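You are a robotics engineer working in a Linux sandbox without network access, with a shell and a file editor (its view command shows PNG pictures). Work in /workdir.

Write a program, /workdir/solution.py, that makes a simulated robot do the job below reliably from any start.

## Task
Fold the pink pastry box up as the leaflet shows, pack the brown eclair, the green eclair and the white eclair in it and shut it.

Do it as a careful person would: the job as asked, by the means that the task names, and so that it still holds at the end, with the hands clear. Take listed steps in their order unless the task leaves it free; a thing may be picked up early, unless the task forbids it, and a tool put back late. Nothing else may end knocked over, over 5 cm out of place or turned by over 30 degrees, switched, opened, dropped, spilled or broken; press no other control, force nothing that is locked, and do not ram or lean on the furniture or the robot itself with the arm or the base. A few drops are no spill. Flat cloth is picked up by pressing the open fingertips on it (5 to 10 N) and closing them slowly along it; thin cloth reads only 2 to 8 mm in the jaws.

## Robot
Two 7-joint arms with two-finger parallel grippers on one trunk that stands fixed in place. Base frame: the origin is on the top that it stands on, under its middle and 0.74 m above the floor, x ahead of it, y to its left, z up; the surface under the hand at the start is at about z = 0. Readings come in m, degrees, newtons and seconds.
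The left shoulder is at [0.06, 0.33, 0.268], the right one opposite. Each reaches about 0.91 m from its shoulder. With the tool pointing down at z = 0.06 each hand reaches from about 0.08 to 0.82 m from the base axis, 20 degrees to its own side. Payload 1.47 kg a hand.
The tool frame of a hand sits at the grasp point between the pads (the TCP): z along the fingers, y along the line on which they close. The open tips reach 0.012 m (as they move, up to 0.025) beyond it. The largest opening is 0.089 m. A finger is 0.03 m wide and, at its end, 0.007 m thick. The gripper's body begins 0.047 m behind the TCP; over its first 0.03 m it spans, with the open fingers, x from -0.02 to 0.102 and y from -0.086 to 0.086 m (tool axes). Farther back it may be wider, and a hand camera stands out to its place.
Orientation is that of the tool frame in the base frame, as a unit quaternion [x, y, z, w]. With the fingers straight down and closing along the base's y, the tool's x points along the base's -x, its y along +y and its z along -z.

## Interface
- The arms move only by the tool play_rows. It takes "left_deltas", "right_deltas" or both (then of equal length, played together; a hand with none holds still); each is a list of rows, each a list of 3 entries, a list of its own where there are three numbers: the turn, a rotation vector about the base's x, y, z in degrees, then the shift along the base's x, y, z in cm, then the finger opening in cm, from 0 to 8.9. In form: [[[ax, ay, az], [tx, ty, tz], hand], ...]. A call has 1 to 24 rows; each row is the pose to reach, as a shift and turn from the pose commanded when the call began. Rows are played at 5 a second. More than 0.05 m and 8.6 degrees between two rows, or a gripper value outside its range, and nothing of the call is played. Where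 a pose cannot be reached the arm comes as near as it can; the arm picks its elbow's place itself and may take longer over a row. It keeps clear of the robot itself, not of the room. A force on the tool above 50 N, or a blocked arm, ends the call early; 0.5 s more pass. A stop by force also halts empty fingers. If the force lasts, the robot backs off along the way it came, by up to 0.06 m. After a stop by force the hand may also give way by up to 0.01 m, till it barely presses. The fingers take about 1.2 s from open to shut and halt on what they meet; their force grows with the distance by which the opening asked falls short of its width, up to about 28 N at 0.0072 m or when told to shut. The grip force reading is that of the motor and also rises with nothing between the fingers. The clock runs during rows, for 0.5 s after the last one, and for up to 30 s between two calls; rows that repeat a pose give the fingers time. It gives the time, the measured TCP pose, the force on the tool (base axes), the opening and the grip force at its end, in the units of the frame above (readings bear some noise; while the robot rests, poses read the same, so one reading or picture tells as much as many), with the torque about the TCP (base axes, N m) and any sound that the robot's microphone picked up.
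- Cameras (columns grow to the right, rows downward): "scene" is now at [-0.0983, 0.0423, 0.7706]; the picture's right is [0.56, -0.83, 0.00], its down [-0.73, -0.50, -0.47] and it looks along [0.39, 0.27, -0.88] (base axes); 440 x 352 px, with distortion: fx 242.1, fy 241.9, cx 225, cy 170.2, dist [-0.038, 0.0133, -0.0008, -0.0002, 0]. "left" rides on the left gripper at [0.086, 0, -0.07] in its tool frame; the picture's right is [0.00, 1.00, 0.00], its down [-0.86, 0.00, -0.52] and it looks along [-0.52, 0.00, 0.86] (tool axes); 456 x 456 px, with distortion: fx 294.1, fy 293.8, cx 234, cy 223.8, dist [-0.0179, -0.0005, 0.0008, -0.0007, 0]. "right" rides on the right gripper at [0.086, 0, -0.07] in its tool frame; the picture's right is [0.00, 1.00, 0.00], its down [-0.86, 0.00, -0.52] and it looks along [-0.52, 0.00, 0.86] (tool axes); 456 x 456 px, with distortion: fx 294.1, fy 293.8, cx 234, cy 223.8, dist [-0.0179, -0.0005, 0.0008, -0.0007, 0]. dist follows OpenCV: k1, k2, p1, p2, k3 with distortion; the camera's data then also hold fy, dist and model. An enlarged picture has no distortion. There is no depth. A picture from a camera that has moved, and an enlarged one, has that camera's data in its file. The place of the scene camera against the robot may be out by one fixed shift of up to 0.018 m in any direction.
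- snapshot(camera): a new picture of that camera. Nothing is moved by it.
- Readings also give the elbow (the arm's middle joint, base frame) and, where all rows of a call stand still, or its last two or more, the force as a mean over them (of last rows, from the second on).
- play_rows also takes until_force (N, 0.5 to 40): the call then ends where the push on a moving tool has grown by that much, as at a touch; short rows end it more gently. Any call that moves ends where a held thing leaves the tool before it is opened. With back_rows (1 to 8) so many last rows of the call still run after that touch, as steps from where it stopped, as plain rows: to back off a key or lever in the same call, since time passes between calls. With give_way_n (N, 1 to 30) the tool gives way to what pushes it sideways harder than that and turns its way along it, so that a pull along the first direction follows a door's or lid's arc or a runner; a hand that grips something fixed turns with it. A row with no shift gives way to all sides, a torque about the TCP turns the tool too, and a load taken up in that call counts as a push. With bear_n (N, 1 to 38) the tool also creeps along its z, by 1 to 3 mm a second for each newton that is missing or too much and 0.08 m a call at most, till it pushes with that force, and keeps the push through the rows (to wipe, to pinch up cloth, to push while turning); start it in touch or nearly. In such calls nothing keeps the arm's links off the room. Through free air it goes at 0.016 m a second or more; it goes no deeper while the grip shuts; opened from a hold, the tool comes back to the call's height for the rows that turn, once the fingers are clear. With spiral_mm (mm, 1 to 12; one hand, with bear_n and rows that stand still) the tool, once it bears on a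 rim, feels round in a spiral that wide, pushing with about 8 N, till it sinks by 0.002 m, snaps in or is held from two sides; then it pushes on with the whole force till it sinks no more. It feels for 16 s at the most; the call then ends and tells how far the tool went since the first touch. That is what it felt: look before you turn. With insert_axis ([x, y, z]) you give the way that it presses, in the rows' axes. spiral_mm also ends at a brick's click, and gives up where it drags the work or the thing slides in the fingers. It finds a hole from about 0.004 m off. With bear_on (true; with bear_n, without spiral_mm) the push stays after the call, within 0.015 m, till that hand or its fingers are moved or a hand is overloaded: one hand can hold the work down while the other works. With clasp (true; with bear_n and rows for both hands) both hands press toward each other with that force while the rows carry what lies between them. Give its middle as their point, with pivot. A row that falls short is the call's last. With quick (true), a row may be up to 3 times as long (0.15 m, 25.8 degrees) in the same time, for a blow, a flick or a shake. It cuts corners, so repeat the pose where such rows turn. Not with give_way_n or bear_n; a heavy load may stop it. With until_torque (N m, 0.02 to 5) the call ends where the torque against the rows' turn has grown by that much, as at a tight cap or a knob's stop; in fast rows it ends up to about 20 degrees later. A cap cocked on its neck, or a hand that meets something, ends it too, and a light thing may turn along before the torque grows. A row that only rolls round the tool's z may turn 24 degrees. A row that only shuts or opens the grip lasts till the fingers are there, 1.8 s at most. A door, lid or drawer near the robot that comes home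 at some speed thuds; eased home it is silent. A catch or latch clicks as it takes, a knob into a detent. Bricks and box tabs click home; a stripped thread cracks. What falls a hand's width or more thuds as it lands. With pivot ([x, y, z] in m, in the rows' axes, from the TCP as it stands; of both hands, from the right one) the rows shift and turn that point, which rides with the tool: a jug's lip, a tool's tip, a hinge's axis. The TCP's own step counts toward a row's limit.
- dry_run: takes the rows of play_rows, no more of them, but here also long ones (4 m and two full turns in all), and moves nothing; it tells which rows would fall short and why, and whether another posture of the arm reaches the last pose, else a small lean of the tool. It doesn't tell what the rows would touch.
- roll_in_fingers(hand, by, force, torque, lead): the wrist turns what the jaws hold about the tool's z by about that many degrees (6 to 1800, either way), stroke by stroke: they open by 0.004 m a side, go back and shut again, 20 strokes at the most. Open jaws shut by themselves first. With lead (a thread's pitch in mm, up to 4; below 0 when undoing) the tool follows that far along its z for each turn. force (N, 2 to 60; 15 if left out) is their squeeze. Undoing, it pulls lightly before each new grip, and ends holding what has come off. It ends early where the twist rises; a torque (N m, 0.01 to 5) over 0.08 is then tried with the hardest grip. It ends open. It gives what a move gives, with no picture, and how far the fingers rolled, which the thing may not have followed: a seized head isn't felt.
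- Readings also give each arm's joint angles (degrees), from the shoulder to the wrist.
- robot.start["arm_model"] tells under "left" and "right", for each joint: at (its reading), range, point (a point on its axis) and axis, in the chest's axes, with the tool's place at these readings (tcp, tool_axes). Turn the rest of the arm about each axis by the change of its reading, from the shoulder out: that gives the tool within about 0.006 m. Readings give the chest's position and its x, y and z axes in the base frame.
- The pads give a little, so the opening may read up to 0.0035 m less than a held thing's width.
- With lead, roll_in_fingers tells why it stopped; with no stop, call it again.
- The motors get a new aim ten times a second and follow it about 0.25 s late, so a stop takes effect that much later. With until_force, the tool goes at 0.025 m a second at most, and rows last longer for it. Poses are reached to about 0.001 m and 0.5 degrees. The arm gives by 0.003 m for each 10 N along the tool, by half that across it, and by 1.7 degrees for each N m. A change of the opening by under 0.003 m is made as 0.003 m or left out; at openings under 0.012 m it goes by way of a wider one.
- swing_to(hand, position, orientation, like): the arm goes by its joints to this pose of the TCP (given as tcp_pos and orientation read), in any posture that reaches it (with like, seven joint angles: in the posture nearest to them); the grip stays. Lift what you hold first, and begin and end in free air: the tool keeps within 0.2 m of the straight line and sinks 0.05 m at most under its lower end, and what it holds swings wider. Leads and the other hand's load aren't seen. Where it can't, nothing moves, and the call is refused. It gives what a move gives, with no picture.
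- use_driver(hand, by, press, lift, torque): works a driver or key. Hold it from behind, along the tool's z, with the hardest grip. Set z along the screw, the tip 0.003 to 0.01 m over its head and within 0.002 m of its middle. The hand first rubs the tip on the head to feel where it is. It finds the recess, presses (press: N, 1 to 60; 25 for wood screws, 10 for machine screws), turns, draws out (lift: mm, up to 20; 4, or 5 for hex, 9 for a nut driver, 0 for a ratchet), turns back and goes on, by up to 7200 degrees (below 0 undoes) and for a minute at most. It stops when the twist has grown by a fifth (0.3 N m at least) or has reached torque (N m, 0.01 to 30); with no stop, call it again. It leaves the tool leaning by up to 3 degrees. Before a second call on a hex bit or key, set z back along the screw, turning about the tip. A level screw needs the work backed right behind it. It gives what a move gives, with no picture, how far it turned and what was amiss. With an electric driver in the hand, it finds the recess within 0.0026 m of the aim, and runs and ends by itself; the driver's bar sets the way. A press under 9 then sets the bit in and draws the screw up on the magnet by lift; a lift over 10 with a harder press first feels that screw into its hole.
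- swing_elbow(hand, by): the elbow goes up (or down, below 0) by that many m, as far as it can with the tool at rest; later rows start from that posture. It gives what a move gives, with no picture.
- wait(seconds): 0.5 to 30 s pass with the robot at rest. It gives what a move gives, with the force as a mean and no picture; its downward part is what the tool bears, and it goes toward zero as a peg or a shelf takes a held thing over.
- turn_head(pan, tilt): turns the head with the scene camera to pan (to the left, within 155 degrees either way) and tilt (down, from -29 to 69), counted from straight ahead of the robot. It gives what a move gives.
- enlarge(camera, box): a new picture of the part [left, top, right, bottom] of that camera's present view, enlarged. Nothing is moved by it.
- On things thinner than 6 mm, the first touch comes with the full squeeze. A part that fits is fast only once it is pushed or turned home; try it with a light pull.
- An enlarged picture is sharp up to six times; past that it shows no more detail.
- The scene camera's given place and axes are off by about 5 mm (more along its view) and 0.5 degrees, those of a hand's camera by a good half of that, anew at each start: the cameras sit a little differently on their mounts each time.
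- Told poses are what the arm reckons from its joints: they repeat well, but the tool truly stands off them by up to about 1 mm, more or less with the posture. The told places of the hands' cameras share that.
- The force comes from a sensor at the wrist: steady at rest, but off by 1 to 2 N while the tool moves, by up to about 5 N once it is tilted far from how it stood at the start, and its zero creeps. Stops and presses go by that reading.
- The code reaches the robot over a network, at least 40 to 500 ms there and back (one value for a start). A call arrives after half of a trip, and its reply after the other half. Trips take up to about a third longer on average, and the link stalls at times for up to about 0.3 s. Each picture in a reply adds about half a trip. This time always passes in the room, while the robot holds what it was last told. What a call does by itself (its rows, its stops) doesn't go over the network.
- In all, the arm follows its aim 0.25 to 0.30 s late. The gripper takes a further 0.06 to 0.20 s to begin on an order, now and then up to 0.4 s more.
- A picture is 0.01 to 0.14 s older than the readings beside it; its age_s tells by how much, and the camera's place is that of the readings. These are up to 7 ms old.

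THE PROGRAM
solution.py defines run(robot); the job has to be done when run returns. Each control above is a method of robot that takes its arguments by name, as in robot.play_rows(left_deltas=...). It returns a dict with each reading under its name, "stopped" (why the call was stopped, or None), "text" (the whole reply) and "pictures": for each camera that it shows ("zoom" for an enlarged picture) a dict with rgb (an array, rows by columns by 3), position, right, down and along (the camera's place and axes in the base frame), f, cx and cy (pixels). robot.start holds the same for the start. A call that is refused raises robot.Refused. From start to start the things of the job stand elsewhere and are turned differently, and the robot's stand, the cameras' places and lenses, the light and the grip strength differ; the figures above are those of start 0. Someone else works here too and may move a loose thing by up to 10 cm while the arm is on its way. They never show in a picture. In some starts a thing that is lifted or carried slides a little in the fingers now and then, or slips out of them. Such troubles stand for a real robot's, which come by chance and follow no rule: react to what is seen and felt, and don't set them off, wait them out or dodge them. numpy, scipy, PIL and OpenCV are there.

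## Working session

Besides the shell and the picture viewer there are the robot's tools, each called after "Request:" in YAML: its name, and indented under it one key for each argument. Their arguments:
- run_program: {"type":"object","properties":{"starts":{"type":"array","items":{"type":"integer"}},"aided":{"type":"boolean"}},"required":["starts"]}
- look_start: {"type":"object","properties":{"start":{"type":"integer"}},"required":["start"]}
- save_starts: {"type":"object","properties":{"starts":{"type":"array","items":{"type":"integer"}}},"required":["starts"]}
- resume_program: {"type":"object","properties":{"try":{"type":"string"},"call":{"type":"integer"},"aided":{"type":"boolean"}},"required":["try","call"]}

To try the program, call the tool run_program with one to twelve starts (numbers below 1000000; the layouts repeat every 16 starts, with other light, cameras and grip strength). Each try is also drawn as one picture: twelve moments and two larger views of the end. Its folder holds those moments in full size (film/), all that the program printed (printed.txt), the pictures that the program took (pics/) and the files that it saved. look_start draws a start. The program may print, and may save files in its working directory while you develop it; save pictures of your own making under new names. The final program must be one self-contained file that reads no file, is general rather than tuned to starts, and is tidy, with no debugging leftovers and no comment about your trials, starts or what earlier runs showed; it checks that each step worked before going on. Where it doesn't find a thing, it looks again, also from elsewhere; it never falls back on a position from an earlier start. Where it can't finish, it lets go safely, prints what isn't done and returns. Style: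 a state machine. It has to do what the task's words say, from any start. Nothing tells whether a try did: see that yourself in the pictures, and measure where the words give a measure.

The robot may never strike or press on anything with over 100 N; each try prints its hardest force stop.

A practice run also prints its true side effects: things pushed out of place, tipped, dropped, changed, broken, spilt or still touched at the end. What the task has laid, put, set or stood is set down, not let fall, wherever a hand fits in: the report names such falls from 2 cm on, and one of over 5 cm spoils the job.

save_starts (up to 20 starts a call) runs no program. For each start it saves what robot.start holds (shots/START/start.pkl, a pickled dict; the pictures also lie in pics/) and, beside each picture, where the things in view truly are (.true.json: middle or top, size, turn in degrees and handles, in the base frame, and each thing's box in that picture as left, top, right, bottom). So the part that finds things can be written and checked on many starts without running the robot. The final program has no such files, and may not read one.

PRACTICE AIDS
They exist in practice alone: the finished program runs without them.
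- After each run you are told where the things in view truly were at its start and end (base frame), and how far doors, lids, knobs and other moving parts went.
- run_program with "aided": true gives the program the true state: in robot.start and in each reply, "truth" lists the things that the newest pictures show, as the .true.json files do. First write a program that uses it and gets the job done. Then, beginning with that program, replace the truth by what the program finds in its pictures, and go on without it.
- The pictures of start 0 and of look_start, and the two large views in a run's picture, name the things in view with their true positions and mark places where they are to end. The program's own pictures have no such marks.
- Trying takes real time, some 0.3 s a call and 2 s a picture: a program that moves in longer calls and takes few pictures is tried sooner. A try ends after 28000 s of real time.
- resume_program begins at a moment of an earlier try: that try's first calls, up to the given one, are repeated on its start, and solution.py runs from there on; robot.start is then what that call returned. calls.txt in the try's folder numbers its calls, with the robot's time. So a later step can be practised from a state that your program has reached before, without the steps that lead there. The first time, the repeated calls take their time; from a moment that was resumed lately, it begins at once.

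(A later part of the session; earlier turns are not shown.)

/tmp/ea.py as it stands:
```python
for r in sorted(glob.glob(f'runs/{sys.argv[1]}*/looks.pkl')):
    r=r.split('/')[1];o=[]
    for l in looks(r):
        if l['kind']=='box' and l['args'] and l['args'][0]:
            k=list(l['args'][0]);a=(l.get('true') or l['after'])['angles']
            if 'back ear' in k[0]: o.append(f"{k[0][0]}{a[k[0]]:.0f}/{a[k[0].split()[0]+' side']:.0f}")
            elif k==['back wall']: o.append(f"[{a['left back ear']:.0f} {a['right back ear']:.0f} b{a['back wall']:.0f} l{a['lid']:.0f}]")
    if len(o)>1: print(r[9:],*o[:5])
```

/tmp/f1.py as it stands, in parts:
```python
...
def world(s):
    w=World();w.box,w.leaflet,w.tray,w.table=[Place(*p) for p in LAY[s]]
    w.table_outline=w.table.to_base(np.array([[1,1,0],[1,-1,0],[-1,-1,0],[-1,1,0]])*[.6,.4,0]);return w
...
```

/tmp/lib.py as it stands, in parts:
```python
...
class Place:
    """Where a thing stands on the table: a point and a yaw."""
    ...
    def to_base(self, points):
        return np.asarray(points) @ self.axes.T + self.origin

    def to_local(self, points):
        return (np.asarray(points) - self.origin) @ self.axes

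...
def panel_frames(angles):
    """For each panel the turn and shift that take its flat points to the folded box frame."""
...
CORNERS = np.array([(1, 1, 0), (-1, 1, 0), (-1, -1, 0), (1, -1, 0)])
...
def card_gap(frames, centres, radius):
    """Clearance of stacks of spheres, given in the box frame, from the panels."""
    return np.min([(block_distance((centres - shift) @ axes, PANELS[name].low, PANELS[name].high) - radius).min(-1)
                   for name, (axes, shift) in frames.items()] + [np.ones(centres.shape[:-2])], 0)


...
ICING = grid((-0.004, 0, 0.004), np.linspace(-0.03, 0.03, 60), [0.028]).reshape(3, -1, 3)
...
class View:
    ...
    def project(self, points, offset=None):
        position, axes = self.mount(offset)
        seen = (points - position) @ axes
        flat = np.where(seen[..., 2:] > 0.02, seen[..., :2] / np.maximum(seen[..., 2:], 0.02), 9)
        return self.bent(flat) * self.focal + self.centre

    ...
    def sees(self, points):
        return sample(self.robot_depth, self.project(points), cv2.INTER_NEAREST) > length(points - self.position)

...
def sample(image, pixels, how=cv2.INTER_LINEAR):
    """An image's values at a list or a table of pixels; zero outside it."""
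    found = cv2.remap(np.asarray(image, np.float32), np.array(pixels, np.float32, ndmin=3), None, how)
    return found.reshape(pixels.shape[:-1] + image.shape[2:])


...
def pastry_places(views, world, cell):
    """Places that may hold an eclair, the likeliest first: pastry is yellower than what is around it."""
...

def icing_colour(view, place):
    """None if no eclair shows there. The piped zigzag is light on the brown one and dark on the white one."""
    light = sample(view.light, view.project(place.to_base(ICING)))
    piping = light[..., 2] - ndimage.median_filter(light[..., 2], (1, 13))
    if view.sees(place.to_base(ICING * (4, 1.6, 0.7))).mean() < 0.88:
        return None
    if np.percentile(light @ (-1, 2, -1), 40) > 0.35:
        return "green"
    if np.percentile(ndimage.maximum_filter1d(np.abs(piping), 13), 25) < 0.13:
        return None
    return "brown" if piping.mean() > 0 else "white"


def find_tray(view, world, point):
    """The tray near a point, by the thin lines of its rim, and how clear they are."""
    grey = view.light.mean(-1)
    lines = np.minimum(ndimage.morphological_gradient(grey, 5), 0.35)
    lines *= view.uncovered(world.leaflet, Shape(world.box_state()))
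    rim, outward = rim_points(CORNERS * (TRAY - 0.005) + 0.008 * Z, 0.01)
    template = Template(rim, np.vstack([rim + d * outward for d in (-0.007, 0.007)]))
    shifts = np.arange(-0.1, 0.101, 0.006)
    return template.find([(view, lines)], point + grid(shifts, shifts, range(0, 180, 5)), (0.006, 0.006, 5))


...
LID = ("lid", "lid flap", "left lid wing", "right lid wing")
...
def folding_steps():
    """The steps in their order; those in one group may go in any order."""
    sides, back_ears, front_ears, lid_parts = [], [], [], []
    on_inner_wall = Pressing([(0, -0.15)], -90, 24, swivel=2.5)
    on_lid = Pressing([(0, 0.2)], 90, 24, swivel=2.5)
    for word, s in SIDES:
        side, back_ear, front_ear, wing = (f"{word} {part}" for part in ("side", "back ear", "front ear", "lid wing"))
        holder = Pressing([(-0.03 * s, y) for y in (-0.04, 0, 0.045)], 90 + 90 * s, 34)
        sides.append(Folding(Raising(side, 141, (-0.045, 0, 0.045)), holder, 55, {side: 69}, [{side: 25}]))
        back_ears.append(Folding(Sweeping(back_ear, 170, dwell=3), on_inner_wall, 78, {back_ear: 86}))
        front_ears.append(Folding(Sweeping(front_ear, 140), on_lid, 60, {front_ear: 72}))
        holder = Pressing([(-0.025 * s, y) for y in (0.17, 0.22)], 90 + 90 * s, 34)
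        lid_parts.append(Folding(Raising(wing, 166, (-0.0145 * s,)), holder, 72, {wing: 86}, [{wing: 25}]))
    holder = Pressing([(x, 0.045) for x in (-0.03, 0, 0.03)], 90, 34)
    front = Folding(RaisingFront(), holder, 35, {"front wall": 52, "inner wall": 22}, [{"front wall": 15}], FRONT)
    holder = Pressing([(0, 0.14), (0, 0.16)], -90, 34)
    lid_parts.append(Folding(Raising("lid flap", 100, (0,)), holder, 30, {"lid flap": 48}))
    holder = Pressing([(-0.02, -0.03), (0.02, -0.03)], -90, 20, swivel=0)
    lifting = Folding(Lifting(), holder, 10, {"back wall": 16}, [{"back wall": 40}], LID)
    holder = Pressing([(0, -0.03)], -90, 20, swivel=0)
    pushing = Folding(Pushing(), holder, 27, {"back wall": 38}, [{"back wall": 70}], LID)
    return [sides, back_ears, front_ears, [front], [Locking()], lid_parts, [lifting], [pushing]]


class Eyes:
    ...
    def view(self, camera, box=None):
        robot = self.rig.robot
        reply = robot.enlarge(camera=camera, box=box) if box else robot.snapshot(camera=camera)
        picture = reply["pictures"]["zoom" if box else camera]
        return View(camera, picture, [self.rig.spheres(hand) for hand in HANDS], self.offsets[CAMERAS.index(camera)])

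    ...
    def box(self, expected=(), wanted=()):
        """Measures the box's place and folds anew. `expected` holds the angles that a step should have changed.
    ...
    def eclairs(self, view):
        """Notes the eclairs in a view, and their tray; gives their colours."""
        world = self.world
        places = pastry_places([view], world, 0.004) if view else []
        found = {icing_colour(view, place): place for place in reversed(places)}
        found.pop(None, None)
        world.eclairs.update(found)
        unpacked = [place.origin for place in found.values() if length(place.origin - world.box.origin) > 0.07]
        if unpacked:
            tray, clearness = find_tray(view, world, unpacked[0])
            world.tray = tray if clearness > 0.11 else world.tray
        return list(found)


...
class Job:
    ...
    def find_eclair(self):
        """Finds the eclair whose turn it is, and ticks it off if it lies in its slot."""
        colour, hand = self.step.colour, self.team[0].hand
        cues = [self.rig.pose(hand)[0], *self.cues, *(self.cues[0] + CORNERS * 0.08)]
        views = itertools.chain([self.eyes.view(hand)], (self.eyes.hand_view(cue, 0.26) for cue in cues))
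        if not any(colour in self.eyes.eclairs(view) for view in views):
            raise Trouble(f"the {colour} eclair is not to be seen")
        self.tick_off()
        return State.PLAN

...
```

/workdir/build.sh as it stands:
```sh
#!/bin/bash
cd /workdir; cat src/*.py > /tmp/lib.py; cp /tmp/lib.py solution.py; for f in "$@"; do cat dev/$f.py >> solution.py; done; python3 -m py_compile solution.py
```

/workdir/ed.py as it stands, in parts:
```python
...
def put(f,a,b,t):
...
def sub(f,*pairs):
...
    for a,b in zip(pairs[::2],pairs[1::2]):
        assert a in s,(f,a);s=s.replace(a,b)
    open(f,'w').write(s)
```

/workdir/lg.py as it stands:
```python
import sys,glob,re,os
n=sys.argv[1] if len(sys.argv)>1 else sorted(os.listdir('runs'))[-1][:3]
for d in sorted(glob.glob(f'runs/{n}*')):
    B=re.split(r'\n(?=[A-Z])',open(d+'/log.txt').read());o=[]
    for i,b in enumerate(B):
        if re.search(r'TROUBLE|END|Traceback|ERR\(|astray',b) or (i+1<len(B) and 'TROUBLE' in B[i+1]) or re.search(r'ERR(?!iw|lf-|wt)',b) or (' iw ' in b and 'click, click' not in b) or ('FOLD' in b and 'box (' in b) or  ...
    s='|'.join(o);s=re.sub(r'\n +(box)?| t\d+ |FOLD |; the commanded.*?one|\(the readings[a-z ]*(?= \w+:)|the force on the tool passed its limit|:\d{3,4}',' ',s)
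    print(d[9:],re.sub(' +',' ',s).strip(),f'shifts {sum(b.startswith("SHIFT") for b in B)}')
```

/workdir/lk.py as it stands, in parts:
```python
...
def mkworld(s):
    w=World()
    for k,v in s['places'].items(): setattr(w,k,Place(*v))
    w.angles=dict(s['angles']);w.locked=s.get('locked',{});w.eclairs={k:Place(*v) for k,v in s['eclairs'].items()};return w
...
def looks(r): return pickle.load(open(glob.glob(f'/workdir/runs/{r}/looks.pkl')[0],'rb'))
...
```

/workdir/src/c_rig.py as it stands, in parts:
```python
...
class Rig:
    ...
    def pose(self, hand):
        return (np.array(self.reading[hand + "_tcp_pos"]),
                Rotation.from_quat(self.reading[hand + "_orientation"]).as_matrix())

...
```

```bash
cd /workdir && cat ed.py; grep -n "def card_gap" -A12 src/*.py; cat /tmp/te.py; sed -n '/^class Packing/,$p' src/i_move.py
```

```text
"""ed.put(file,start,end,text): replace from marker start up to marker end (None = EOF)"""
def put(f,a,b,t):
    f='/workdir/'+f if '.' in f else __import__('glob').glob(f'/workdir/src/{f}*.py')[0];s=open(f).read();i=s.index(a);j=s.index(b,i+1) if b else len(s);open(f,'w').write(s[:i]+t+s[j:])
def sub(f,*pairs):
    f='/workdir/'+f if '.' in f else __import__('glob').glob(f'/workdir/src/{f}*.py')[0];s=open(f).read()
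    for a,b in zip(pairs[::2],pairs[1::2]):
        assert a in s,(f,a);s=s.replace(a,b)
    open(f,'w').write(s)
src/d_plan.py:70:def card_gap(frames, centres, radius):
src/d_plan.py-71-    """Clearance of stacks of spheres, given in the box frame, from the panels."""
src/d_plan.py-72-    return np.min([(block_distance((centres - shift) @ axes, PANELS[name].low, PANELS[name].high) - radius).min(-1)
src/d_plan.py-73-                   for name, (axes, shift) in frames.items()] + [np.ones(centres.shape[:-2])], 0)
src/d_plan.py-74-
src/d_plan.py-75-
src/d_plan.py-76-class Way:
src/d_plan.py-77-    """One way for a hand to do its share of a step: TCP points in the box frame, from free air."""
src/d_plan.py-78-
src/d_plan.py-79-    def __init__(self, points, tool, gap, cost=0.0, footing=0 * X, **details):
src/d_plan.py-80-        self.points = np.array(points)
src/d_plan.py-81-        self.tools = np.broadcast_to(tool, (len(points), 3, 3))
src/d_plan.py-82-        self.tool = self.tools[0]
rows=[];miss=[];cue=[]
for r in sorted(glob.glob('runs/0[5-9]*/looks.pkl')):
  r=r.split('/')[1];LK=looks(r)
  for k,l in enumerate(x for x in LK if x['kind']=='eclairs'):
    if not l['pics'] or l['pics'][-1]['camera']=='scene' or not l['pics'][-1]['truth']: continue
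    w=mkworld(l['before']);p=l['pics'][-1];v=V(p,l['before']['offsets'])
    T=[t for t in p['truth'] if t['name']=='eclair'];got=set()
    if k==0 and LK[0]['kind']=='survey' and T:
        cue.append([int(min(length(q.origin[:2]-t['centre'][:2]) for t in T)*100) for q in pastry_places([V(x,l['before']['offsets']) for x in LK[0]['pics']],w,.008)[:2]])
    for pl in pastry_places([v],w,.004):
        c=icing_colour(v,pl)
        if not c: continue
        d=[length(pl.origin[:2]-t['centre'][:2]) for t in T]+[9];i=np.argmin(d);got.add(i)
        rows.append((d[i]<.012,c,f'{r}.{k}',d[i]*1e3,abs(wrap(pl.yaw-T[i]['yaw'],180)) if T else 0))
    miss+=[f'{r}.{k}' for i,t in enumerate(T) if i not in got and v.sees(Place(*t['centre'][:2],t['yaw']).to_base(ICING*[4,1.6,1])).mean()>.9]
for ok in (True,False):
  for c in ('brown','green','white'):
    a=np.array([x[3:] for x in rows if x[0]==ok and x[1]==c])
    if len(a): print(ok,c,len(a),a.mean(0).round(1),a.max(0).round(1))
print(miss,cue,[x for x in rows if x[3]>4 or x[4]>3.5])
class Packing(Step):
    """Carries an eclair low over the table and sets it down at `slot` across the box."""

    TIPS = 0.006                                 # their height at the grasp
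    HELD = 0.0326                                # the fingers come closer only when empty
    LOW, OVER_WALL, LOOK = 0.036, 0.064, 0.1     # lifts from there

    def __init__(self, colour, slot):
        self.colour, self.slot = colour, np.array([slot, 0.002, 0])
        self.title, self.eclair = f"packing the {colour} eclair", None

    def is_done(self, world):
        eclair = world.eclairs[self.colour]
        off = world.box.to_local(eclair.origin) - 1.3 * self.slot
        return np.abs(off).max() < 0.022 and abs(wrap(eclair.yaw - world.box.yaw, 180)) < 20

    def tracks(self, box, hand):
        """Lines over the table from the eclair to its slot that keep away from the arm's foot."""
        foot, shares = SHOULDER[hand] * [1, 1, 0], np.linspace(0, 1, 16)
        for entry, middle in itertools.product((-0.14 * Y, -0.14 * X, 0.14 * X), (0.165, 0.2, 0.25)):
            a, b = self.eclair.origin - foot, box.to_base(entry + self.slot * (entry[1] < 0)) - foot
            radii = np.interp(shares, (0, 0.35, 0.65, 1), (length(a), middle, middle, length(b)))
            bearings = bearing(a) + shares * wrap(bearing(b) - bearing(a))
            arc = box.to_local([foot + heading(angle) * radius for angle, radius in zip(bearings, radii)])
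            yield np.vstack([arc, np.linspace(arc[-1], self.slot, 6)[1:]])
        yield np.linspace(box.to_local(self.eclair.origin), self.slot, 21)

    def best_grasps(self, rig, world, hand):
        """Ways to take the eclair, in its own frame; where room is short the hand leans along it."""
        ways = []
        for yaw, lean in itertools.product((90, 270), (0, -12, 12, -24, 24)):
            tool = pointing_down(yaw, lean, 90)
            point = 0.017 * Z + tool[:, 2] * (standing_on(self.TIPS * Z, tool, 0.034)[2] - 0.017) / tool[2, 2]
            ways.append(Way(point + np.outer((self.LOOK, self.LOW), Z), tool, 0.05, (lean / 16) ** 2, point=point))
        found = choices(world, self.eclair, {}, hand, rig.joints(hand), ways, 40, PANELS)
        return list(dict.fromkeys(choice.way for choice in found))[:4]

    def ways(self, world, box, angles, hand):
        frames, ways = panel_frames(angles), []
        spins = wrap(box.yaw - self.eclair.yaw, 180) + np.array([-180, 0, 180])
        for line, spin in itertools.product(self.tracks(box, hand), spins):
            shares = np.minimum(np.arange(len(line)) / 15, 1)
            yaws = np.radians(self.eclair.yaw - box.yaw + shares * spin)
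            turns = about(1, -0.07 * shares * np.sign(self.slot[0])) @ about(2, yaws)
            body = line[:, None] + np.outer((-0.033, 0, 0.033), Y) @ transposed(turns) + 0.019 * Z
            high = ndimage.binary_dilation(card_gap(frames, body + self.LOW * Z, 0.03) < 0.012)
            path = line + np.outer(np.where(np.maximum.accumulate(high), self.OVER_WALL, self.LOW), Z)
            off_table = world.table_margin(box.to_base(line)) < 0.015
            risk = length(np.diff(path, axis=0)) @ (1 + 3 * high + 8 * off_table)[1:]
            path = np.array([line[0] + self.LOOK * Z, *path, self.slot - 0.001 * Z])
            turns = turns[[0, *range(len(line)), -1]]
            if abs(spin) < 250 and card_gap(frames, body + self.OVER_WALL * Z, 0.024).min() > 0:
                risk += abs(spin) / 200
                ways += [Way(path + turns @ grasp.point, turns @ grasp.tool, grasp.gap, grasp.cost + risk,
                             rise=max(high.argmax(), 1)) for grasp in self.grasps[hand]]
        return ways

    def best(self, rig, world, box, angles):
        if self.eclair is not world.eclairs[self.colour]:
            self.eclair = world.eclairs[self.colour]
            self.grasps = {hand: self.best_grasps(rig, world, hand) for hand in HANDS}
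        teams = [lone_team(rig, world, box, angles, self.ways(world, box, angles, hand), [hand], ())
                 for hand in HANDS if self.grasps[hand]]
        return min(teams, key=cost_of, default=(np.inf, None))

    def adjusted(self, box, way, eclair):
        """The planned way, bent to the place where the eclair is now seen."""
        shares = np.clip(1.25 - np.arange(len(way.points)) / 4, 0, 1)
        shift = box.to_local(eclair.origin) - box.to_local(self.eclair.origin)
        spins = about(2, shares * np.radians(wrap(eclair.yaw - self.eclair.yaw, 180)))
        return Way(way.points + np.outer(shares, shift), spins @ way.tools, way.gap, rise=way.rise)

    def check_held(self, rig, hand):
        if rig.opening(hand) < self.HELD:
            rig.carrying = False
            raise Trouble("the eclair is not in the fingers")

    def pick(self, rig, box, hand, way):
        self.taken = rig, box, hand, way
        spot = box.to_base(way.points[0]) - self.LOOK * Z
        rig.through(hand, spot + np.outer((0.06, 0.03), Z), box.axes @ way.tool)
        rig.through(hand, spot, step=0.005, until_force=3)
        if rig.aim[hand][0][2] > spot[2] + 0.005:
            raise Trouble("the fingers met something beside the eclair")
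        rig.grip(hand, 0.04)
        rig.grip(hand, 0.0316)
        self.check_held(rig, hand)
        rig.carrying = True

    def carry(self, rig, box, hand, way, part):
        go_along(rig, box, hand, way.points[part], way.tools[part], 0.02)
        self.check_held(rig, hand)

    def set_down(self, rig, hand, spot):
        """Lowers the eclair and lets go of it, unless it meets something on the way down."""
        above = rig.aim[hand][0]
        rig.through(hand, spot, step=0.005, until_force=2)
        down = rig.aim[hand][0][2] < spot[2] + 0.017
        if down:
            rig.carrying = False
            rig.grip(hand, 0.037)
        rig.through(hand, above, step=0.01)
        return down

    def stow(self, rig, box, hand, way):
        for along in (0, 0.01, -0.01):
            above, spot = box.to_base(way.points[-2:] + along * Y - self.slot * abs(along) * 8)
            rig.through(hand, above)
            if self.set_down(rig, hand, spot):
                return
        raise Trouble("the eclair does not go down into its place")

    def put_back(self):
        rig, box, hand, way = self.taken
        here = length(box.to_base(way.points[1:-1]) - rig.pose(hand)[0]).argmin() + 1
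        rig.carrying = rig.opening(hand) > self.HELD
        if rig.carrying:
            self.carry(rig, box, hand, way, slice(here, 0, -1))
            self.set_down(rig, hand, box.to_base(way.points[0]) - self.LOOK * Z)


class Spreading(Step):
    """Eases the two outer eclairs apart with the backs of the fingers."""

    title = "making room for the last eclair"

    def is_done(self, world):
        return True

    def best(self, rig, world, box, angles):
        points = np.outer((0.1, 0.025, 0.001), Z) + (Packing.TIPS + tip_reach(0.034)) * Z
        ways = [Way(points, pointing_down(yaw), 0.0) for yaw in (90, 270)]
        return lone_team(rig, world, box, angles, ways, worked=())

    def run(self, rig, world, team):
        hand, points = team[0].hand, world.box.to_base(team[0].way.points)
        rig.through(hand, points[1])
        if not rig.through(hand, points[2], until_force=3):
            rig.shift(hand, -0.001 * Z, gap=0.038)
            rig.grip(hand, 0.03)
        rig.through(hand, points[0])


def packing_steps():
    return [[Packing("brown", 0.037)], [Packing("green", -0.037)], [Spreading()], [Packing("white", 0)]]
```

```bash
cd /workdir && python3 - <<'E'
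from ed import *
put('e','def icing_colour','def find_tray','''def icing_colour(view, place):
    """None if no eclair shows there. The piped zigzag is light on the brown one and dark on the white one."""
    light = sample(view.light, view.project(place.to_base(ICING)))
    piping = light[..., 2] - ndimage.median_filter(light[..., 2], (1, 13))
    green = light @ (-1, 2, -1)
    if view.sees(place.to_base(ICING * (4, 1.6, 0.7))).mean() < 0.88:
        return None
    if np.percentile(green, 40) > 0.35:
        return "green"
    if np.percentile(ndimage.maximum_filter1d(np.abs(piping), 13), 25) < 0.13:
        return None
    if piping.mean() > 0:
        return "brown"
    return "white" if np.ptp(ndimage.median_filter(green, (3, 13))) < 0.33 else None


''')
sub('h','''        places = pastry_places([view], world, 0.004) if view else []
        found = {icing_colour(view, place): place for place in reversed(places)}
''','''        places, frames = pastry_places([view], world, 0.004) if view else [], panel_frames(world.angles)
        found = {icing_colour(view, place): place for place in reversed(places)
                 if card_gap(frames, world.box.to_local(place.to_base(ICING[1])), 0.008) > 0}
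''')
sub('j','''cues = [self.rig.pose(hand)[0], *self.cues, *(self.cues[0] + CORNERS * 0.08)]''','''cues = [self.rig.pose(hand)[0], *self.cues, self.world.tray.origin, *(self.cues[0] + CORNERS * 0.08)]''')
sub('g','''27, {"back wall": 38}, [{"back wall": 70}], LID)''','''27, {"back wall": 38, "lid": 3}, [{"back wall": 70}], LID)''')
E
./build.sh k; cat > /tmp/te2.py <<'E'
out=[]
for r in sorted(glob.glob('runs/06[5-9]*/looks.pkl')):
  r=r.split('/')[1];LK=looks(r)
  for k,l in enumerate(x for x in LK if x['kind']=='eclairs'):
    if not l['pics'] or l['pics'][-1]['camera']=='scene': continue
    b,a=l['before']['eclairs'],l['after']['eclairs'];w=mkworld(l['before']);v=None
    for c,p in a.items():
        if c in b and np.allclose(b[c],p): continue
        v=v or V(l['pics'][-1],l['before']['offsets']);pl=Place(*p)
        g=sample(v.light,v.project(pl.to_base(ICING)))@(-1,2,-1)
        out.append((c,f'{r}.{k}',np.ptp(ndimage.median_filter(g,(3,13))),card_gap(panel_frames(w.angles),w.box.to_local(pl.to_base(ICING[1])),0),icing_colour(v,pl)))
W=sorted([(round(x[2],2),x[1]) for x in out if x[0]=='white']);print(len(W),W[-8:])
print(sorted([(round(float(x[3]),3),x[0],x[1]) for x in out])[:8]);print([x[:2] for x in out if x[0]!=x[4]])
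E
./py < /tmp/te2.py
```

```text
136 [(0.13, '069_start35.1'), (0.14, '069_start36.3'), (0.15, '067_start10.0'), (0.16, '069_start36.5'), (0.17, '069_start36.6'), (0.45, '069_start42.7'), (0.49, '069_start42.6'), (0.57, '069_start42.5')]
[(-0.001, 'white', '069_start42.5'), (0.001, 'white', '069_start42.6'), (0.001, 'white', '069_start42.7'), (0.022, 'brown', '069_start53.6'), (0.022, 'green', '069_start38.6'), (0.023, 'green', '065_start4.9'), (0.023, 'green', '067_start10.7'), (0.023, 'green', '068_start18.6')]
[('white', '065_start0.3'), ('white', '065_start0.4'), ('white', '065_start1.1'), ('white', '065_start4.1'), ('white', '069_start42.5'), ('white', '069_start42.6'), ('white', '069_start42.7')]
```

```bash
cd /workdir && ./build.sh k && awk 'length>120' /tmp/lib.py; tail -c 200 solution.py
```

```text
['time_s']:.0f} real {time.time()-T0:.0f} left",sum(map(len,j.groups)));pickle.dump(LOOKS,open('looks.pkl','wb'));pickle.dump(STATES,open('states.pkl','wb'));pickle.dump(TRACE,open('trace.pkl','wb'))
```

Request:
run_program:
  starts: [48,50,51,54,56,57,58,60,63,69]
  aided: true

```text
start 48: the program ran to its end; ended at 1225 s after 674 calls; force stops 0; side effects: none; picture: runs/072_start48/film.png
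truly, at the start (base frame, m): pink pastry box middle [0.124, 0.187, 0.002], turned 143.0 degrees; eclair middle [0.293, 0.477, 0.017], turned 42.0 degrees; pink pastry box inside top [0.123, 0.186, 0.003], turned 143.0 degrees; eclair middle [0.34, 0.524, 0.017], turned 45.0 degrees; eclair middle [0.387, 0.57, 0.017], turned 48.0 degrees; leaflet middle [0.281, 0.016, 0.133], turned -132.0 degrees; eclair tray middle [0.34, 0.524, 0.005], turned 45.0 degrees; pink pastry box inner wall middle [0.215, 0.309, 0.002], turned to 0.0 degrees (shut 90.0, open 0.0); pink pastry box left side middle [0.206, 0.126, 0.002], turned to -0.0 degrees (shut 90.0, open 0.0); pink pastry box left front ear middle [0.262, 0.202, 0.002], turned to -0.0 degrees (shut 90.0, open 0.0); pink pastry box wall top middle [0.198, 0.286, 0.002], turned to -0.0 degrees (shut 90.0, open 0.0); pink pastry box left back ear middle [0.15, 0.05, 0.002], turned to 0.0 degrees (shut 90.0, open 0.0); pink pastry box front wall middle [0.18, 0.263, 0.002], turned to -0.0 degrees (shut 90.0, open 0.0); pink pastry box left lid wing middle [0.085, -0.018, 0.002], turned to 0.0 degrees (shut 90.0, open 0.0)
truly, at the end (base frame, m): pink pastry box middle [0.126, 0.128, 0.002], turned -108.0 degrees
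truly, parts that move: pink pastry box inner wall turns from 90 (shut) to 0 (open) degrees: 0 at the start, 0 to 127.8 on the way, 96.3 at the end; pink pastry box left side turns from 90 (shut) to 0 (open) degrees: -0 at the start, -0 to 137.5 on the way, 89.3 at the end; pink pastry box left front ear turns from 90 (shut) to 0 (open) degrees: -0 at the start, -5.2 to 121.1 on the way, 89.6 at the end; pink pastry box wall top turns from 90 (shut) to 0 (open) degrees: -0 at the start, -0.4 to 84.7 on the way, 82.9 at the end; pink pastry box left back ear turns from 90 (shut) to 0 (open) degrees: 0 at the start, -5.1 to 90 on the way, 89.6 at the end; pink pastry box front wall turns from 90 (shut) to 0 (open) degrees: -0 at the start, -0.1 to 99.7 on the way, 89.5 at the end; pink pastry box left lid wing turns from 90 (shut) to 0 (open) degrees: 0 at the start, 0 to 164 on the way, 87.9 at the end; pink pastry box right front ear turns from 90 (shut) to 0 (open) degrees: -0 at the start, -3.1 to 121.2 on the way, 89.6 at the end
The box is folded, packed and shut.

start 50: the program ran to its end; ended at 1222 s after 652 calls; force stops 0; side effects: none; picture: runs/072_start50/film.png
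truly, at the start (base frame, m): pink pastry box middle [0.163, 0.171, 0.002], turned 147.0 degrees; eclair middle [0.442, 0.492, 0.017], turned 150.0 degrees; pink pastry box inside top [0.162, 0.17, 0.003], turned 147.0 degrees; eclair middle [0.383, 0.522, 0.017], turned 153.0 degrees; eclair middle [0.325, 0.552, 0.017], turned 156.0 degrees; leaflet middle [0.321, 0.001, 0.133], turned -127.0 degrees; eclair tray middle [0.383, 0.522, 0.005], turned 153.0 degrees; pink pastry box left side middle [0.249, 0.116, 0.002], turned to -0.0 degrees (shut 90.0, open 0.0); pink pastry box left front ear middle [0.3, 0.196, 0.002], turned to -0.0 degrees (shut 90.0, open 0.0); pink pastry box inner wall middle [0.244, 0.299, 0.002], turned to 0.0 degrees (shut 90.0, open 0.0); pink pastry box left back ear middle [0.198, 0.037, 0.002], turned to 0.0 degrees (shut 90.0, open 0.0); pink pastry box wall top middle [0.229, 0.275, 0.002], turned to -0.0 degrees (shut 90.0, open 0.0); pink pastry box front wall middle [0.214, 0.251, 0.002], turned to -0.0 degrees (shut 90.0, open 0.0); pink pastry box left lid wing middle [0.139, -0.036, 0.002], turned to 0.0 degrees (shut 90.0, open 0.0); pink pastry box right front ear middle [0.128, 0.306, 0.002], turned to -0.0 degrees (shut 90.0, open 0.0); pink pastry box back wall middle [0.112, 0.091, 0.002], turned to -0.0 degrees (shut 90.0, open 0.0)
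truly, at the end (base frame, m): pink pastry box middle [0.242, 0.389, 0.002], turned -175.0 degrees; eclair middle [0.291, 0.389, 0.016], turned -175.0 degrees
truly, parts that move: pink pastry box left side turns from 90 (shut) to 0 (open) degrees: -0 at the start, -0 to 136.5 on the way, 89.2 at the end; pink pastry box left front ear turns from 90 (shut) to 0 (open) degrees: -0 at the start, -3.5 to 120.7 on the way, 89.6 at the end; pink pastry box inner wall turns from 90 (shut) to 0 (open) degrees: 0 at the start, 0 to 130.4 on the way, 100.9 at the end; pink pastry box left back ear turns from 90 (shut) to 0 (open) degrees: 0 at the start, -3.5 to 90 on the way, 89.5 at the end; pink pastry box wall top turns from 90 (shut) to 0 (open) degrees: -0 at the start, -0.4 to 79.9 on the way, 78.1 at the end; pink pastry box front wall turns from 90 (shut) to 0 (open) degrees: -0 at the start, -0 to 99.4 on the way, 89.6 at the end; pink pastry box left lid wing turns from 90 (shut) to 0 (open) degrees: 0 at the start, 0 to 163.1 on the way, 87.8 at the end; pink pastry box right front ear turns from 90 (shut) to 0 (open) degrees: -0 at the start, -4 to 120.4 on the way, 89.6 at the end
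The box is folded, packed and shut.

start 51: the program ran to its end; ended at 1300 s after 605 calls; force stops 1, the hardest at 50 N; side effects: none; picture: runs/072_start51/film.png
truly, at the start (base frame, m): pink pastry box middle [0.087, -0.156, 0.002], turned -27.0 degrees; eclair middle [0.06, -0.521, 0.017], turned -31.0 degrees; pink pastry box inside top [0.088, -0.155, 0.003], turned -27.0 degrees; eclair middle [0.119, -0.551, 0.017], turned -28.0 degrees; eclair middle [0.178, -0.581, 0.017], turned -24.0 degrees; pink pastry box right lid wing middle [0.253, -0.03, 0.002], turned to 0.0 degrees (shut 90.0, open 0.0); door lever middle [0.361, -0.886, 0.281], turned to -0.0 degrees (shut 0.0, open 40.0); pink pastry box right back ear middle [0.221, -0.118, 0.002], turned to 0.0 degrees (shut 90.0, open 0.0); eclair tray middle [0.119, -0.551, 0.005], turned -28.0 degrees; pink pastry box lid flap middle [0.208, 0.084, 0.002], turned to 0.0 degrees (shut 90.0, open 0.0); pink pastry box lid middle [0.17, 0.008, 0.002], turned to 0.0 degrees (shut 90.0, open 0.0); pink pastry box right side middle [0.178, -0.202, 0.002], turned to -0.0 degrees (shut 90.0, open 0.0); pink pastry box back wall middle [0.13, -0.072, 0.002], turned to -0.0 degrees (shut 90.0, open 0.0)
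truly, at the end (base frame, m): pink pastry box middle [0.155, -0.129, 0.002], turned -54.0 degrees; pink pastry box inside top [0.157, -0.128, 0.003], turned -54.0 degrees; pink pastry box wall top middle [0.102, -0.168, 0.053], turned to 86.0 degrees (shut 90.0, open 0.0); pink pastry box inner wall middle [0.105, -0.166, 0.028], turned to 93.2 degrees (shut 90.0, open 0.0); pink pastry box front wall middle [0.099, -0.17, 0.027], turned to 89.4 degrees (shut 90.0, open 0.0); pink pastry box right front ear middle [0.13, -0.207, 0.028], turned to 89.6 degrees (shut 90.0, open 0.0); pink pastry box left front ear middle [0.074, -0.13, 0.028], turned to 89.6 degrees (shut 90.0, open 0.0); pink pastry box right side middle [0.201, -0.191, 0.027], turned to 88.9 degrees (shut 90.0, open 0.0); pink pastry box left side middle [0.11, -0.067, 0.027], turned to 89.0 degrees (shut 90.0, open 0.0); pink pastry box right back ear middle [0.245, -0.125, 0.028], turned to 71.9 degrees (shut 90.0, open 0.0); pink pastry box left back ear middle [0.182, -0.049, 0.028], turned to 84.5 degrees (shut 90.0, open 0.0); pink pastry box right lid wing middle [0.342, -0.083, 0.041], turned to 84.5 degrees (shut 90.0, open 0.0); pink pastry box back wall middle [0.232, -0.073, 0.002], turned to -0.0 degrees (shut 90.0, open 0.0); pink pastry box lid middle [0.301, -0.022, 0.022], turned to 18.3 degrees (shut 90.0, open 0.0); pink pastry box lid flap middle [0.358, 0.02, 0.06], turned to 43.8 degrees (shut 90.0, open 0.0); pink pastry box left lid wing middle [0.255, 0.036, 0.041], turned to 84.6 degrees (shut 90.0, open 0.0)
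truly, parts that move: pink pastry box right lid wing turns from 90 (shut) to 0 (open) degrees: 0 at the start, 0 to 162.5 on the way, 84.5 at the end; door lever turns from 0 (shut) to 40 (open) degrees: -0 at the start, -0 to -0 on the way, -0 at the end; pink pastry box right back ear turns from 90 (shut) to 0 (open) degrees: 0 at the start, -3.1 to 86.3 on the way, 71.9 at the end; pink pastry box lid flap turns from 90 (shut) to 0 (open) degrees: 0 at the start, 0 to 97.9 on the way, 43.8 at the end; pink pastry box lid turns from 90 (shut) to 0 (open) degrees: 0 at the start, -0.2 to 56.5 on the way, 18.3 at the end; pink pastry box right side turns from 90 (shut) to 0 (open) degrees: -0 at the start, -0 to 136.3 on the way, 88.9 at the end; pink pastry box back wall turns from 90 (shut) to 0 (open) degrees: -0 at the start, -0.8 to 10.7 on the way, -0 at the end; pink pastry box inner wall turns from 90 (shut) to 0 (open) degrees: 0 at the start, 0 to 129 on the way, 93.2 at the end
Not done: folding the back wall, packing the brown eclair, packing the green eclair, making room for the last eclair, packing the white eclair, folding the lid

start 54: the program ran to its end; ended at 1133 s after 603 calls; force stops 0; side effects: none; picture: runs/072_start54/film.png
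truly, at the start (base frame, m): pink pastry box middle [0.221, 0.262, 0.002], turned 137.0 degrees; eclair middle [0.453, 0.391, 0.017], turned 106.0 degrees; pink pastry box inside top [0.22, 0.261, 0.003], turned 137.0 degrees; eclair middle [0.432, 0.453, 0.017], turned 109.0 degrees; eclair middle [0.411, 0.516, 0.017], turned 112.0 degrees; leaflet middle [0.324, 0.03, 0.133], turned -140.0 degrees; eclair tray middle [0.432, 0.453, 0.005], turned 109.0 degrees; pink pastry box left side middle [0.296, 0.192, 0.002], turned to -0.0 degrees (shut 90.0, open 0.0); pink pastry box inner wall middle [0.326, 0.373, 0.002], turned to 0.0 degrees (shut 90.0, open 0.0); pink pastry box left front ear middle [0.361, 0.261, 0.002], turned to -0.0 degrees (shut 90.0, open 0.0); pink pastry box wall top middle [0.306, 0.352, 0.002], turned to -0.0 degrees (shut 90.0, open 0.0); pink pastry box right front ear middle [0.212, 0.401, 0.002], turned to -0.0 degrees (shut 90.0, open 0.0); pink pastry box left back ear middle [0.231, 0.124, 0.002], turned to 0.0 degrees (shut 90.0, open 0.0); pink pastry box front wall middle [0.286, 0.331, 0.002], turned to -0.0 degrees (shut 90.0, open 0.0); pink pastry box left lid wing middle [0.159, 0.063, 0.002], turned to 0.0 degrees (shut 90.0, open 0.0); pink pastry box right side middle [0.147, 0.332, 0.002], turned to -0.0 degrees (shut 90.0, open 0.0)
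truly, at the end (base frame, m): pink pastry box middle [0.295, 0.309, 0.002], turned -177.0 degrees
truly, parts that move: pink pastry box left side turns from 90 (shut) to 0 (open) degrees: -0 at the start, -0 to 136.1 on the way, 89.3 at the end; pink pastry box inner wall turns from 90 (shut) to 0 (open) degrees: 0 at the start, 0 to 125.5 on the way, 98.5 at the end; pink pastry box left front ear turns from 90 (shut) to 0 (open) degrees: -0 at the start, -2.8 to 123.4 on the way, 89.6 at the end; pink pastry box wall top turns from 90 (shut) to 0 (open) degrees: -0 at the start, -0.3 to 82.4 on the way, 80.6 at the end; pink pastry box right front ear turns from 90 (shut) to 0 (open) degrees: -0 at the start, -2 to 123.5 on the way, 89.6 at the end; pink pastry box left back ear turns from 90 (shut) to 0 (open) degrees: 0 at the start, -2.8 to 90 on the way, 89.5 at the end; pink pastry box front wall turns from 90 (shut) to 0 (open) degrees: -0 at the start, -0.1 to 100.6 on the way, 89.5 at the end; pink pastry box left lid wing turns from 90 (shut) to 0 (open) degrees: 0 at the start, 0 to 162.8 on the way, 87.9 at the end
The box is folded, packed and shut.

start 56: the simulator could not run this start; take another

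start 57: the program ran to its end; ended at 1745 s after 771 calls; force stops 0; side effects: none; picture: runs/072_start57/film.png
truly, at the start (base frame, m): pink pastry box middle [0.151, 0.184, 0.002], turned 157.0 degrees; eclair middle [0.242, 0.431, 0.017], turned -6.0 degrees; pink pastry box inside top [0.15, 0.183, 0.003], turned 157.0 degrees; eclair middle [0.308, 0.428, 0.017], turned -3.0 degrees; eclair middle [0.374, 0.425, 0.017], turned 0.0 degrees; leaflet middle [0.364, 0.029, 0.133], turned -129.0 degrees; pink pastry box left side middle [0.245, 0.144, 0.002], turned to -0.0 degrees (shut 90.0, open 0.0); pink pastry box left back ear middle [0.207, 0.057, 0.002], turned to 0.0 degrees (shut 90.0, open 0.0); door lever middle [0.371, 0.882, 0.281], turned to -0.0 degrees (shut 0.0, open 40.0); pink pastry box left front ear middle [0.282, 0.231, 0.002], turned to -0.0 degrees (shut 90.0, open 0.0); eclair tray middle [0.308, 0.428, 0.005], turned -3.0 degrees; pink pastry box left lid wing middle [0.16, -0.024, 0.002], turned to 0.0 degrees (shut 90.0, open 0.0); pink pastry box back wall middle [0.113, 0.098, 0.002], turned to -0.0 degrees (shut 90.0, open 0.0); pink pastry box front wall middle [0.189, 0.271, 0.002], turned to -0.0 degrees (shut 90.0, open 0.0); pink pastry box lid middle [0.077, 0.015, 0.002], turned to 0.0 degrees (shut 90.0, open 0.0); pink pastry box inner wall middle [0.211, 0.324, 0.002], turned to 0.0 degrees (shut 90.0, open 0.0)
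truly, at the end (base frame, m): pink pastry box middle [0.065, -0.159, 0.002], turned -51.0 degrees; eclair middle [0.095, -0.2, 0.016], turned -53.0 degrees; pink pastry box inside top [0.066, -0.158, 0.003], turned -51.0 degrees; eclair middle [0.035, -0.119, 0.016], turned -53.0 degrees; eclair middle [0.066, -0.159, 0.016], turned -53.0 degrees
truly, parts that move: pink pastry box left side turns from 90 (shut) to 0 (open) degrees: -0 at the start, -0 to 137.5 on the way, 88.7 at the end; pink pastry box left back ear turns from 90 (shut) to 0 (open) degrees: 0 at the start, -5 to 103.2 on the way, 86.4 at the end; door lever turns from 0 (shut) to 40 (open) degrees: -0 at the start, -0 to -0 on the way, -0 at the end; pink pastry box left front ear turns from 90 (shut) to 0 (open) degrees: -0 at the start, -5 to 122.1 on the way, 89.6 at the end; pink pastry box left lid wing turns from 90 (shut) to 0 (open) degrees: 0 at the start, 0 to 159.4 on the way, 72.8 at the end; pink pastry box back wall turns from 90 (shut) to 0 (open) degrees: -0 at the start, -0.8 to 91 on the way, 47.7 at the end; pink pastry box front wall turns from 90 (shut) to 0 (open) degrees: -0 at the start, -0.1 to 100.3 on the way, 89.6 at the end; pink pastry box lid turns from 90 (shut) to 0 (open) degrees: 0 at the start, -1.9 to 40.5 on the way, 18.6 at the end
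The box is folded, packed and shut.

start 58: the program ran to its end; ended at 1151 s after 621 calls; force stops 0; side effects: none; picture: runs/072_start58/film.png
truly, at the start (base frame, m): pink pastry box middle [0.123, 0.168, 0.002], turned -171.0 degrees; eclair middle [0.194, 0.508, 0.017], turned 173.0 degrees; pink pastry box inside top [0.124, 0.166, 0.003], turned -171.0 degrees; eclair middle [0.128, 0.513, 0.017], turned 176.0 degrees; eclair middle [0.062, 0.518, 0.017], turned 179.0 degrees; door lever middle [-0.161, 0.886, 0.281], turned to -0.0 degrees (shut 0.0, open 40.0); leaflet middle [0.427, 0.29, 0.133], turned -69.0 degrees; pink pastry box left back ear middle [0.239, 0.09, 0.002], turned to 0.0 degrees (shut 90.0, open 0.0); pink pastry box left lid wing middle [0.242, -0.004, 0.002], turned to 0.0 degrees (shut 90.0, open 0.0); eclair tray middle [0.128, 0.513, 0.005], turned 176.0 degrees; pink pastry box left side middle [0.224, 0.183, 0.002], turned to -0.0 degrees (shut 90.0, open 0.0); pink pastry box left front ear middle [0.21, 0.277, 0.002], turned to -0.0 degrees (shut 90.0, open 0.0); pink pastry box back wall middle [0.138, 0.074, 0.002], turned to -0.0 degrees (shut 90.0, open 0.0); pink pastry box lid middle [0.151, -0.015, 0.002], turned to 0.0 degrees (shut 90.0, open 0.0); pink pastry box lid flap middle [0.164, -0.098, 0.002], turned to 0.0 degrees (shut 90.0, open 0.0)
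truly, at the end (base frame, m): pink pastry box middle [0.295, 0.035, 0.002], turned -170.0 degrees
truly, parts that move: door lever turns from 0 (shut) to 40 (open) degrees: -0 at the start, -0 to -0 on the way, -0 at the end; pink pastry box left back ear turns from 90 (shut) to 0 (open) degrees: 0 at the start, -1.5 to 90 on the way, 89.6 at the end; pink pastry box left lid wing turns from 90 (shut) to 0 (open) degrees: 0 at the start, 0 to 163.4 on the way, 87.9 at the end; pink pastry box left side turns from 90 (shut) to 0 (open) degrees: -0 at the start, -0 to 135.2 on the way, 89.3 at the end; pink pastry box left front ear turns from 90 (shut) to 0 (open) degrees: -0 at the start, -1.5 to 120.7 on the way, 89.6 at the end; pink pastry box back wall turns from 90 (shut) to 0 (open) degrees: -0 at the start, -0.6 to 90.5 on the way, 87.6 at the end; pink pastry box lid turns from 90 (shut) to 0 (open) degrees: 0 at the start, -2 to 93.1 on the way, 93.1 at the end; pink pastry box lid flap turns from 90 (shut) to 0 (open) degrees: 0 at the start, 0 to 101.3 on the way, 86.7 at the end
The box is folded, packed and shut.

start 60: the program ran to its end; ended at 1350 s after 700 calls; force stops 1, the hardest at 50 N; side effects: none; picture: runs/072_start60/film.png
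truly, at the start (base frame, m): pink pastry box middle [0.128, -0.177, 0.002], turned 25.0 degrees; eclair middle [0.082, -0.585, 0.017], turned 114.0 degrees; pink pastry box inside top [0.127, -0.175, 0.003], turned 25.0 degrees; eclair middle [0.051, -0.526, 0.017], turned 117.0 degrees; eclair middle [0.021, -0.468, 0.017], turned 120.0 degrees; pink pastry box right side middle [0.22, -0.134, 0.002], turned to -0.0 degrees (shut 90.0, open 0.0); eclair tray middle [0.051, -0.526, 0.005], turned 117.0 degrees; pink pastry box right back ear middle [0.18, -0.048, 0.002], turned to 0.0 degrees (shut 90.0, open 0.0); pink pastry box right front ear middle [0.26, -0.22, 0.002], turned to -0.0 degrees (shut 90.0, open 0.0); pink pastry box right lid wing middle [0.131, 0.031, 0.002], turned to 0.0 degrees (shut 90.0, open 0.0)
truly, at the end (base frame, m): pink pastry box middle [0.188, -0.143, 0.002], turned -86.0 degrees; pink pastry box inside top [0.19, -0.143, 0.003], turned -86.0 degrees
truly, parts that move: pink pastry box right side turns from 90 (shut) to 0 (open) degrees: -0 at the start, -0 to 137.2 on the way, 89.4 at the end; pink pastry box right back ear turns from 90 (shut) to 0 (open) degrees: 0 at the start, -4.6 to 90 on the way, 89.6 at the end; pink pastry box right front ear turns from 90 (shut) to 0 (open) degrees: -0 at the start, -4.6 to 121.5 on the way, 89.6 at the end; pink pastry box right lid wing turns from 90 (shut) to 0 (open) degrees: 0 at the start, 0 to 161.9 on the way, 87.9 at the end; pink pastry box inner wall turns from 90 (shut) to 0 (open) degrees: 0 at the start, 0 to 130.7 on the way, 97.9 at the end; pink pastry box wall top turns from 90 (shut) to 0 (open) degrees: -0 at the start, -0.4 to 83.3 on the way, 81.2 at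 the end; pink pastry box front wall turns from 90 (shut) to 0 (open) degrees: -0 at the start, -0.1 to 99.7 on the way, 89.5 at the end; pink pastry box left side turns from 90 (shut) to 0 (open) degrees: -0 at the start, -0 to 136.9 on the way, 89.4 at the end
The box is folded, packed and shut.

start 63: the simulator could not run this start; take another

start 69: the program ran to its end; ended at 1404 s after 686 calls; force stops 0; side effects: none; picture: runs/072_start69/film.png
truly, at the start (base frame, m): pink pastry box middle [0.147, -0.176, 0.002], turned 0.0 degrees; eclair middle [0.056, -0.6, 0.017], turned 48.0 degrees; pink pastry box inside top [0.147, -0.174, 0.003], turned 0.0 degrees; eclair middle [0.098, -0.549, 0.017], turned 51.0 degrees; eclair middle [0.139, -0.498, 0.017], turned 54.0 degrees; door lever middle [0.361, -0.886, 0.281], turned to -0.0 degrees (shut 0.0, open 40.0); pink pastry box right back ear middle [0.248, -0.081, 0.002], turned to 0.0 degrees (shut 90.0, open 0.0); pink pastry box right lid wing middle [0.237, 0.012, 0.002], turned to 0.0 degrees (shut 90.0, open 0.0); pink pastry box right side middle [0.249, -0.175, 0.002], turned to -0.0 degrees (shut 90.0, open 0.0); eclair tray middle [0.098, -0.549, 0.005], turned 51.0 degrees; pink pastry box back wall middle [0.146, -0.081, 0.002], turned to -0.0 degrees (shut 90.0, open 0.0); pink pastry box right front ear middle [0.25, -0.27, 0.002], turned to -0.0 degrees (shut 90.0, open 0.0); pink pastry box lid middle [0.146, 0.009, 0.002], turned to -0.0 degrees (shut 90.0, open 0.0); pink pastry box lid flap middle [0.145, 0.093, 0.002], turned to 0.0 degrees (shut 90.0, open 0.0)
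truly, at the end (base frame, m): pink pastry box middle [0.152, -0.088, 0.002], turned -59.0 degrees
truly, parts that move: door lever turns from 0 (shut) to 40 (open) degrees: -0 at the start, -0 to -0 on the way, -0 at the end; pink pastry box right back ear turns from 90 (shut) to 0 (open) degrees: 0 at the start, -2.6 to 90 on the way, 89.5 at the end; pink pastry box right lid wing turns from 90 (shut) to 0 (open) degrees: 0 at the start, 0 to 161.5 on the way, 87.9 at the end; pink pastry box right side turns from 90 (shut) to 0 (open) degrees: -0 at the start, -0 to 136 on the way, 89.4 at the end; pink pastry box back wall turns from 90 (shut) to 0 (open) degrees: -0 at the start, -0.9 to 90.5 on the way, 87.6 at the end; pink pastry box right front ear turns from 90 (shut) to 0 (open) degrees: -0 at the start, -2.6 to 119.5 on the way, 89.6 at the end; pink pastry box lid turns from 90 (shut) to 0 (open) degrees: -0 at the start, -1.8 to 93.4 on the way, 93.4 at the end; pink pastry box lid flap turns from 90 (shut) to 0 (open) degrees: 0 at the start, 0 to 100.5 on the way, 86.3 at the end
The box is folded, packed and shut.
```

```bash
cd /workdir; python3 lg.py 072 | cut -c1-200; ./py '072' < /tmp/ea.py; tail -32 runs/072_start57/log.txt
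```

```text
start48 #235 rfe 3 astray rfe=69 |END real 1766 left 0 shifts 4
start50 #67 ls 3 astray ls=70 | #257 fw 2|TROUBLE folding the front wall has not worked fold |END real 1840 left 0 shifts 3
start51 #153 rbe 2 astray rs=63 rbe=89 | #269 fw 3 iw=18 ERRrbe+19|TROUBLE folding the front wall has not worked fold |RECOVER #312 ERRrbe+19| #315 fw 2 ERRrbe+19 fw=51 iw=27 ERRrbe+19|SHIFT #343 ERRr
start54 #246 iw 1 heard click, click fw=89 wt=76 iw=114 ls=90 lfe=82 rs=89 rfe=90 ERRlfe-7| #549 l 1 bw=96 l=83 ERRbw+8 l-10|END real 1649 left 0 shifts 3
start57 #310 iw 2 wt=37 iw=66 ls=74 lfe=87 rfe=91 ERRlfe+13 rfe+17 v7|TROUBLE folding the inner wall has not worked fold |RECOVER #350 ERRlfe+13 rfe+17|SHIFT #353 ERRlfe+13 rfe+17 ERRlfe+15 rfe+19| #3
start58 #418 bw 2 astray bw=31 l=8 |END real 1758 left 0 shifts 7
start60 #55 rs 2|TROUBLE stopped in row 5 (left hand): at 50 N fold do through | #661 l 3 bw=91 l=86 lf=84 rbe=84 ERRl-7|END real 1962 left 0 shifts 7
start69 #247 lfe 3 astray lfe=68 |END real 2001 left 0 shifts 8
48 l87/63 r84/64 [87 84 b14 l-2]
50 l85/62 r86/65 [85 86 b14 l0]
51 r86/61 l86/66 [84 69 b-0 l15] [84 70 b-0 l18] [84 72 b-0 l18]
54 r86/65 l87/65 [87 86 b14 l0]
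57 l86/63 r87/66 [86 87 b15 l-0]
58 r87/65 l84/62 [84 87 b14 l-2]
60 l86/63 r85/64 [86 85 b14 l-2]
69 r85/62 l87/63 [87 85 b15 l-2]
  box  bw=13 
SHIFT #526 t1206 
FOLD #548 t1263 bw 2
  box  bw=33 
SHIFT #575 t1321 
PICK #575 t1321 
  ecl wb
CARRY #595 t1381 
FIND_ECLAIR #607 t1407 
  ecl b (36 1 0.9)
PICK #608 t1407 
  ecl g
CARRY #622 t1431 
FIND_ECLAIR #634 t1457 
  ecl bg (36 1 -0.2) (-37 2 0.4)
FOLD #635 t1457 ftle 0
  box  l=6 
PICK #650 t1476 
  ecl w
CARRY #665 t1503 
FIND_ECLAIR #677 t1529 
  ecl wbg (1 1 -1.9) (50 3 -0.8) (-51 3 0.3)
SHIFT #678 t1529 
  box (99 -173 -74.6) 
FOLD #699 t1577 l 2
  box (66 -163 -53.7) bw=89 l=95 lf=69 ERRbw+50 l+77 lf+22 llw+8 v5
RESTORE #748 t1685 
  lf (459 278 -125.2)
  lf (477 276 -127.0) 8
  lf (379 34 -129.2) 8
RETIRE #768 t1739 
END t1744 real 2369 left 0
```

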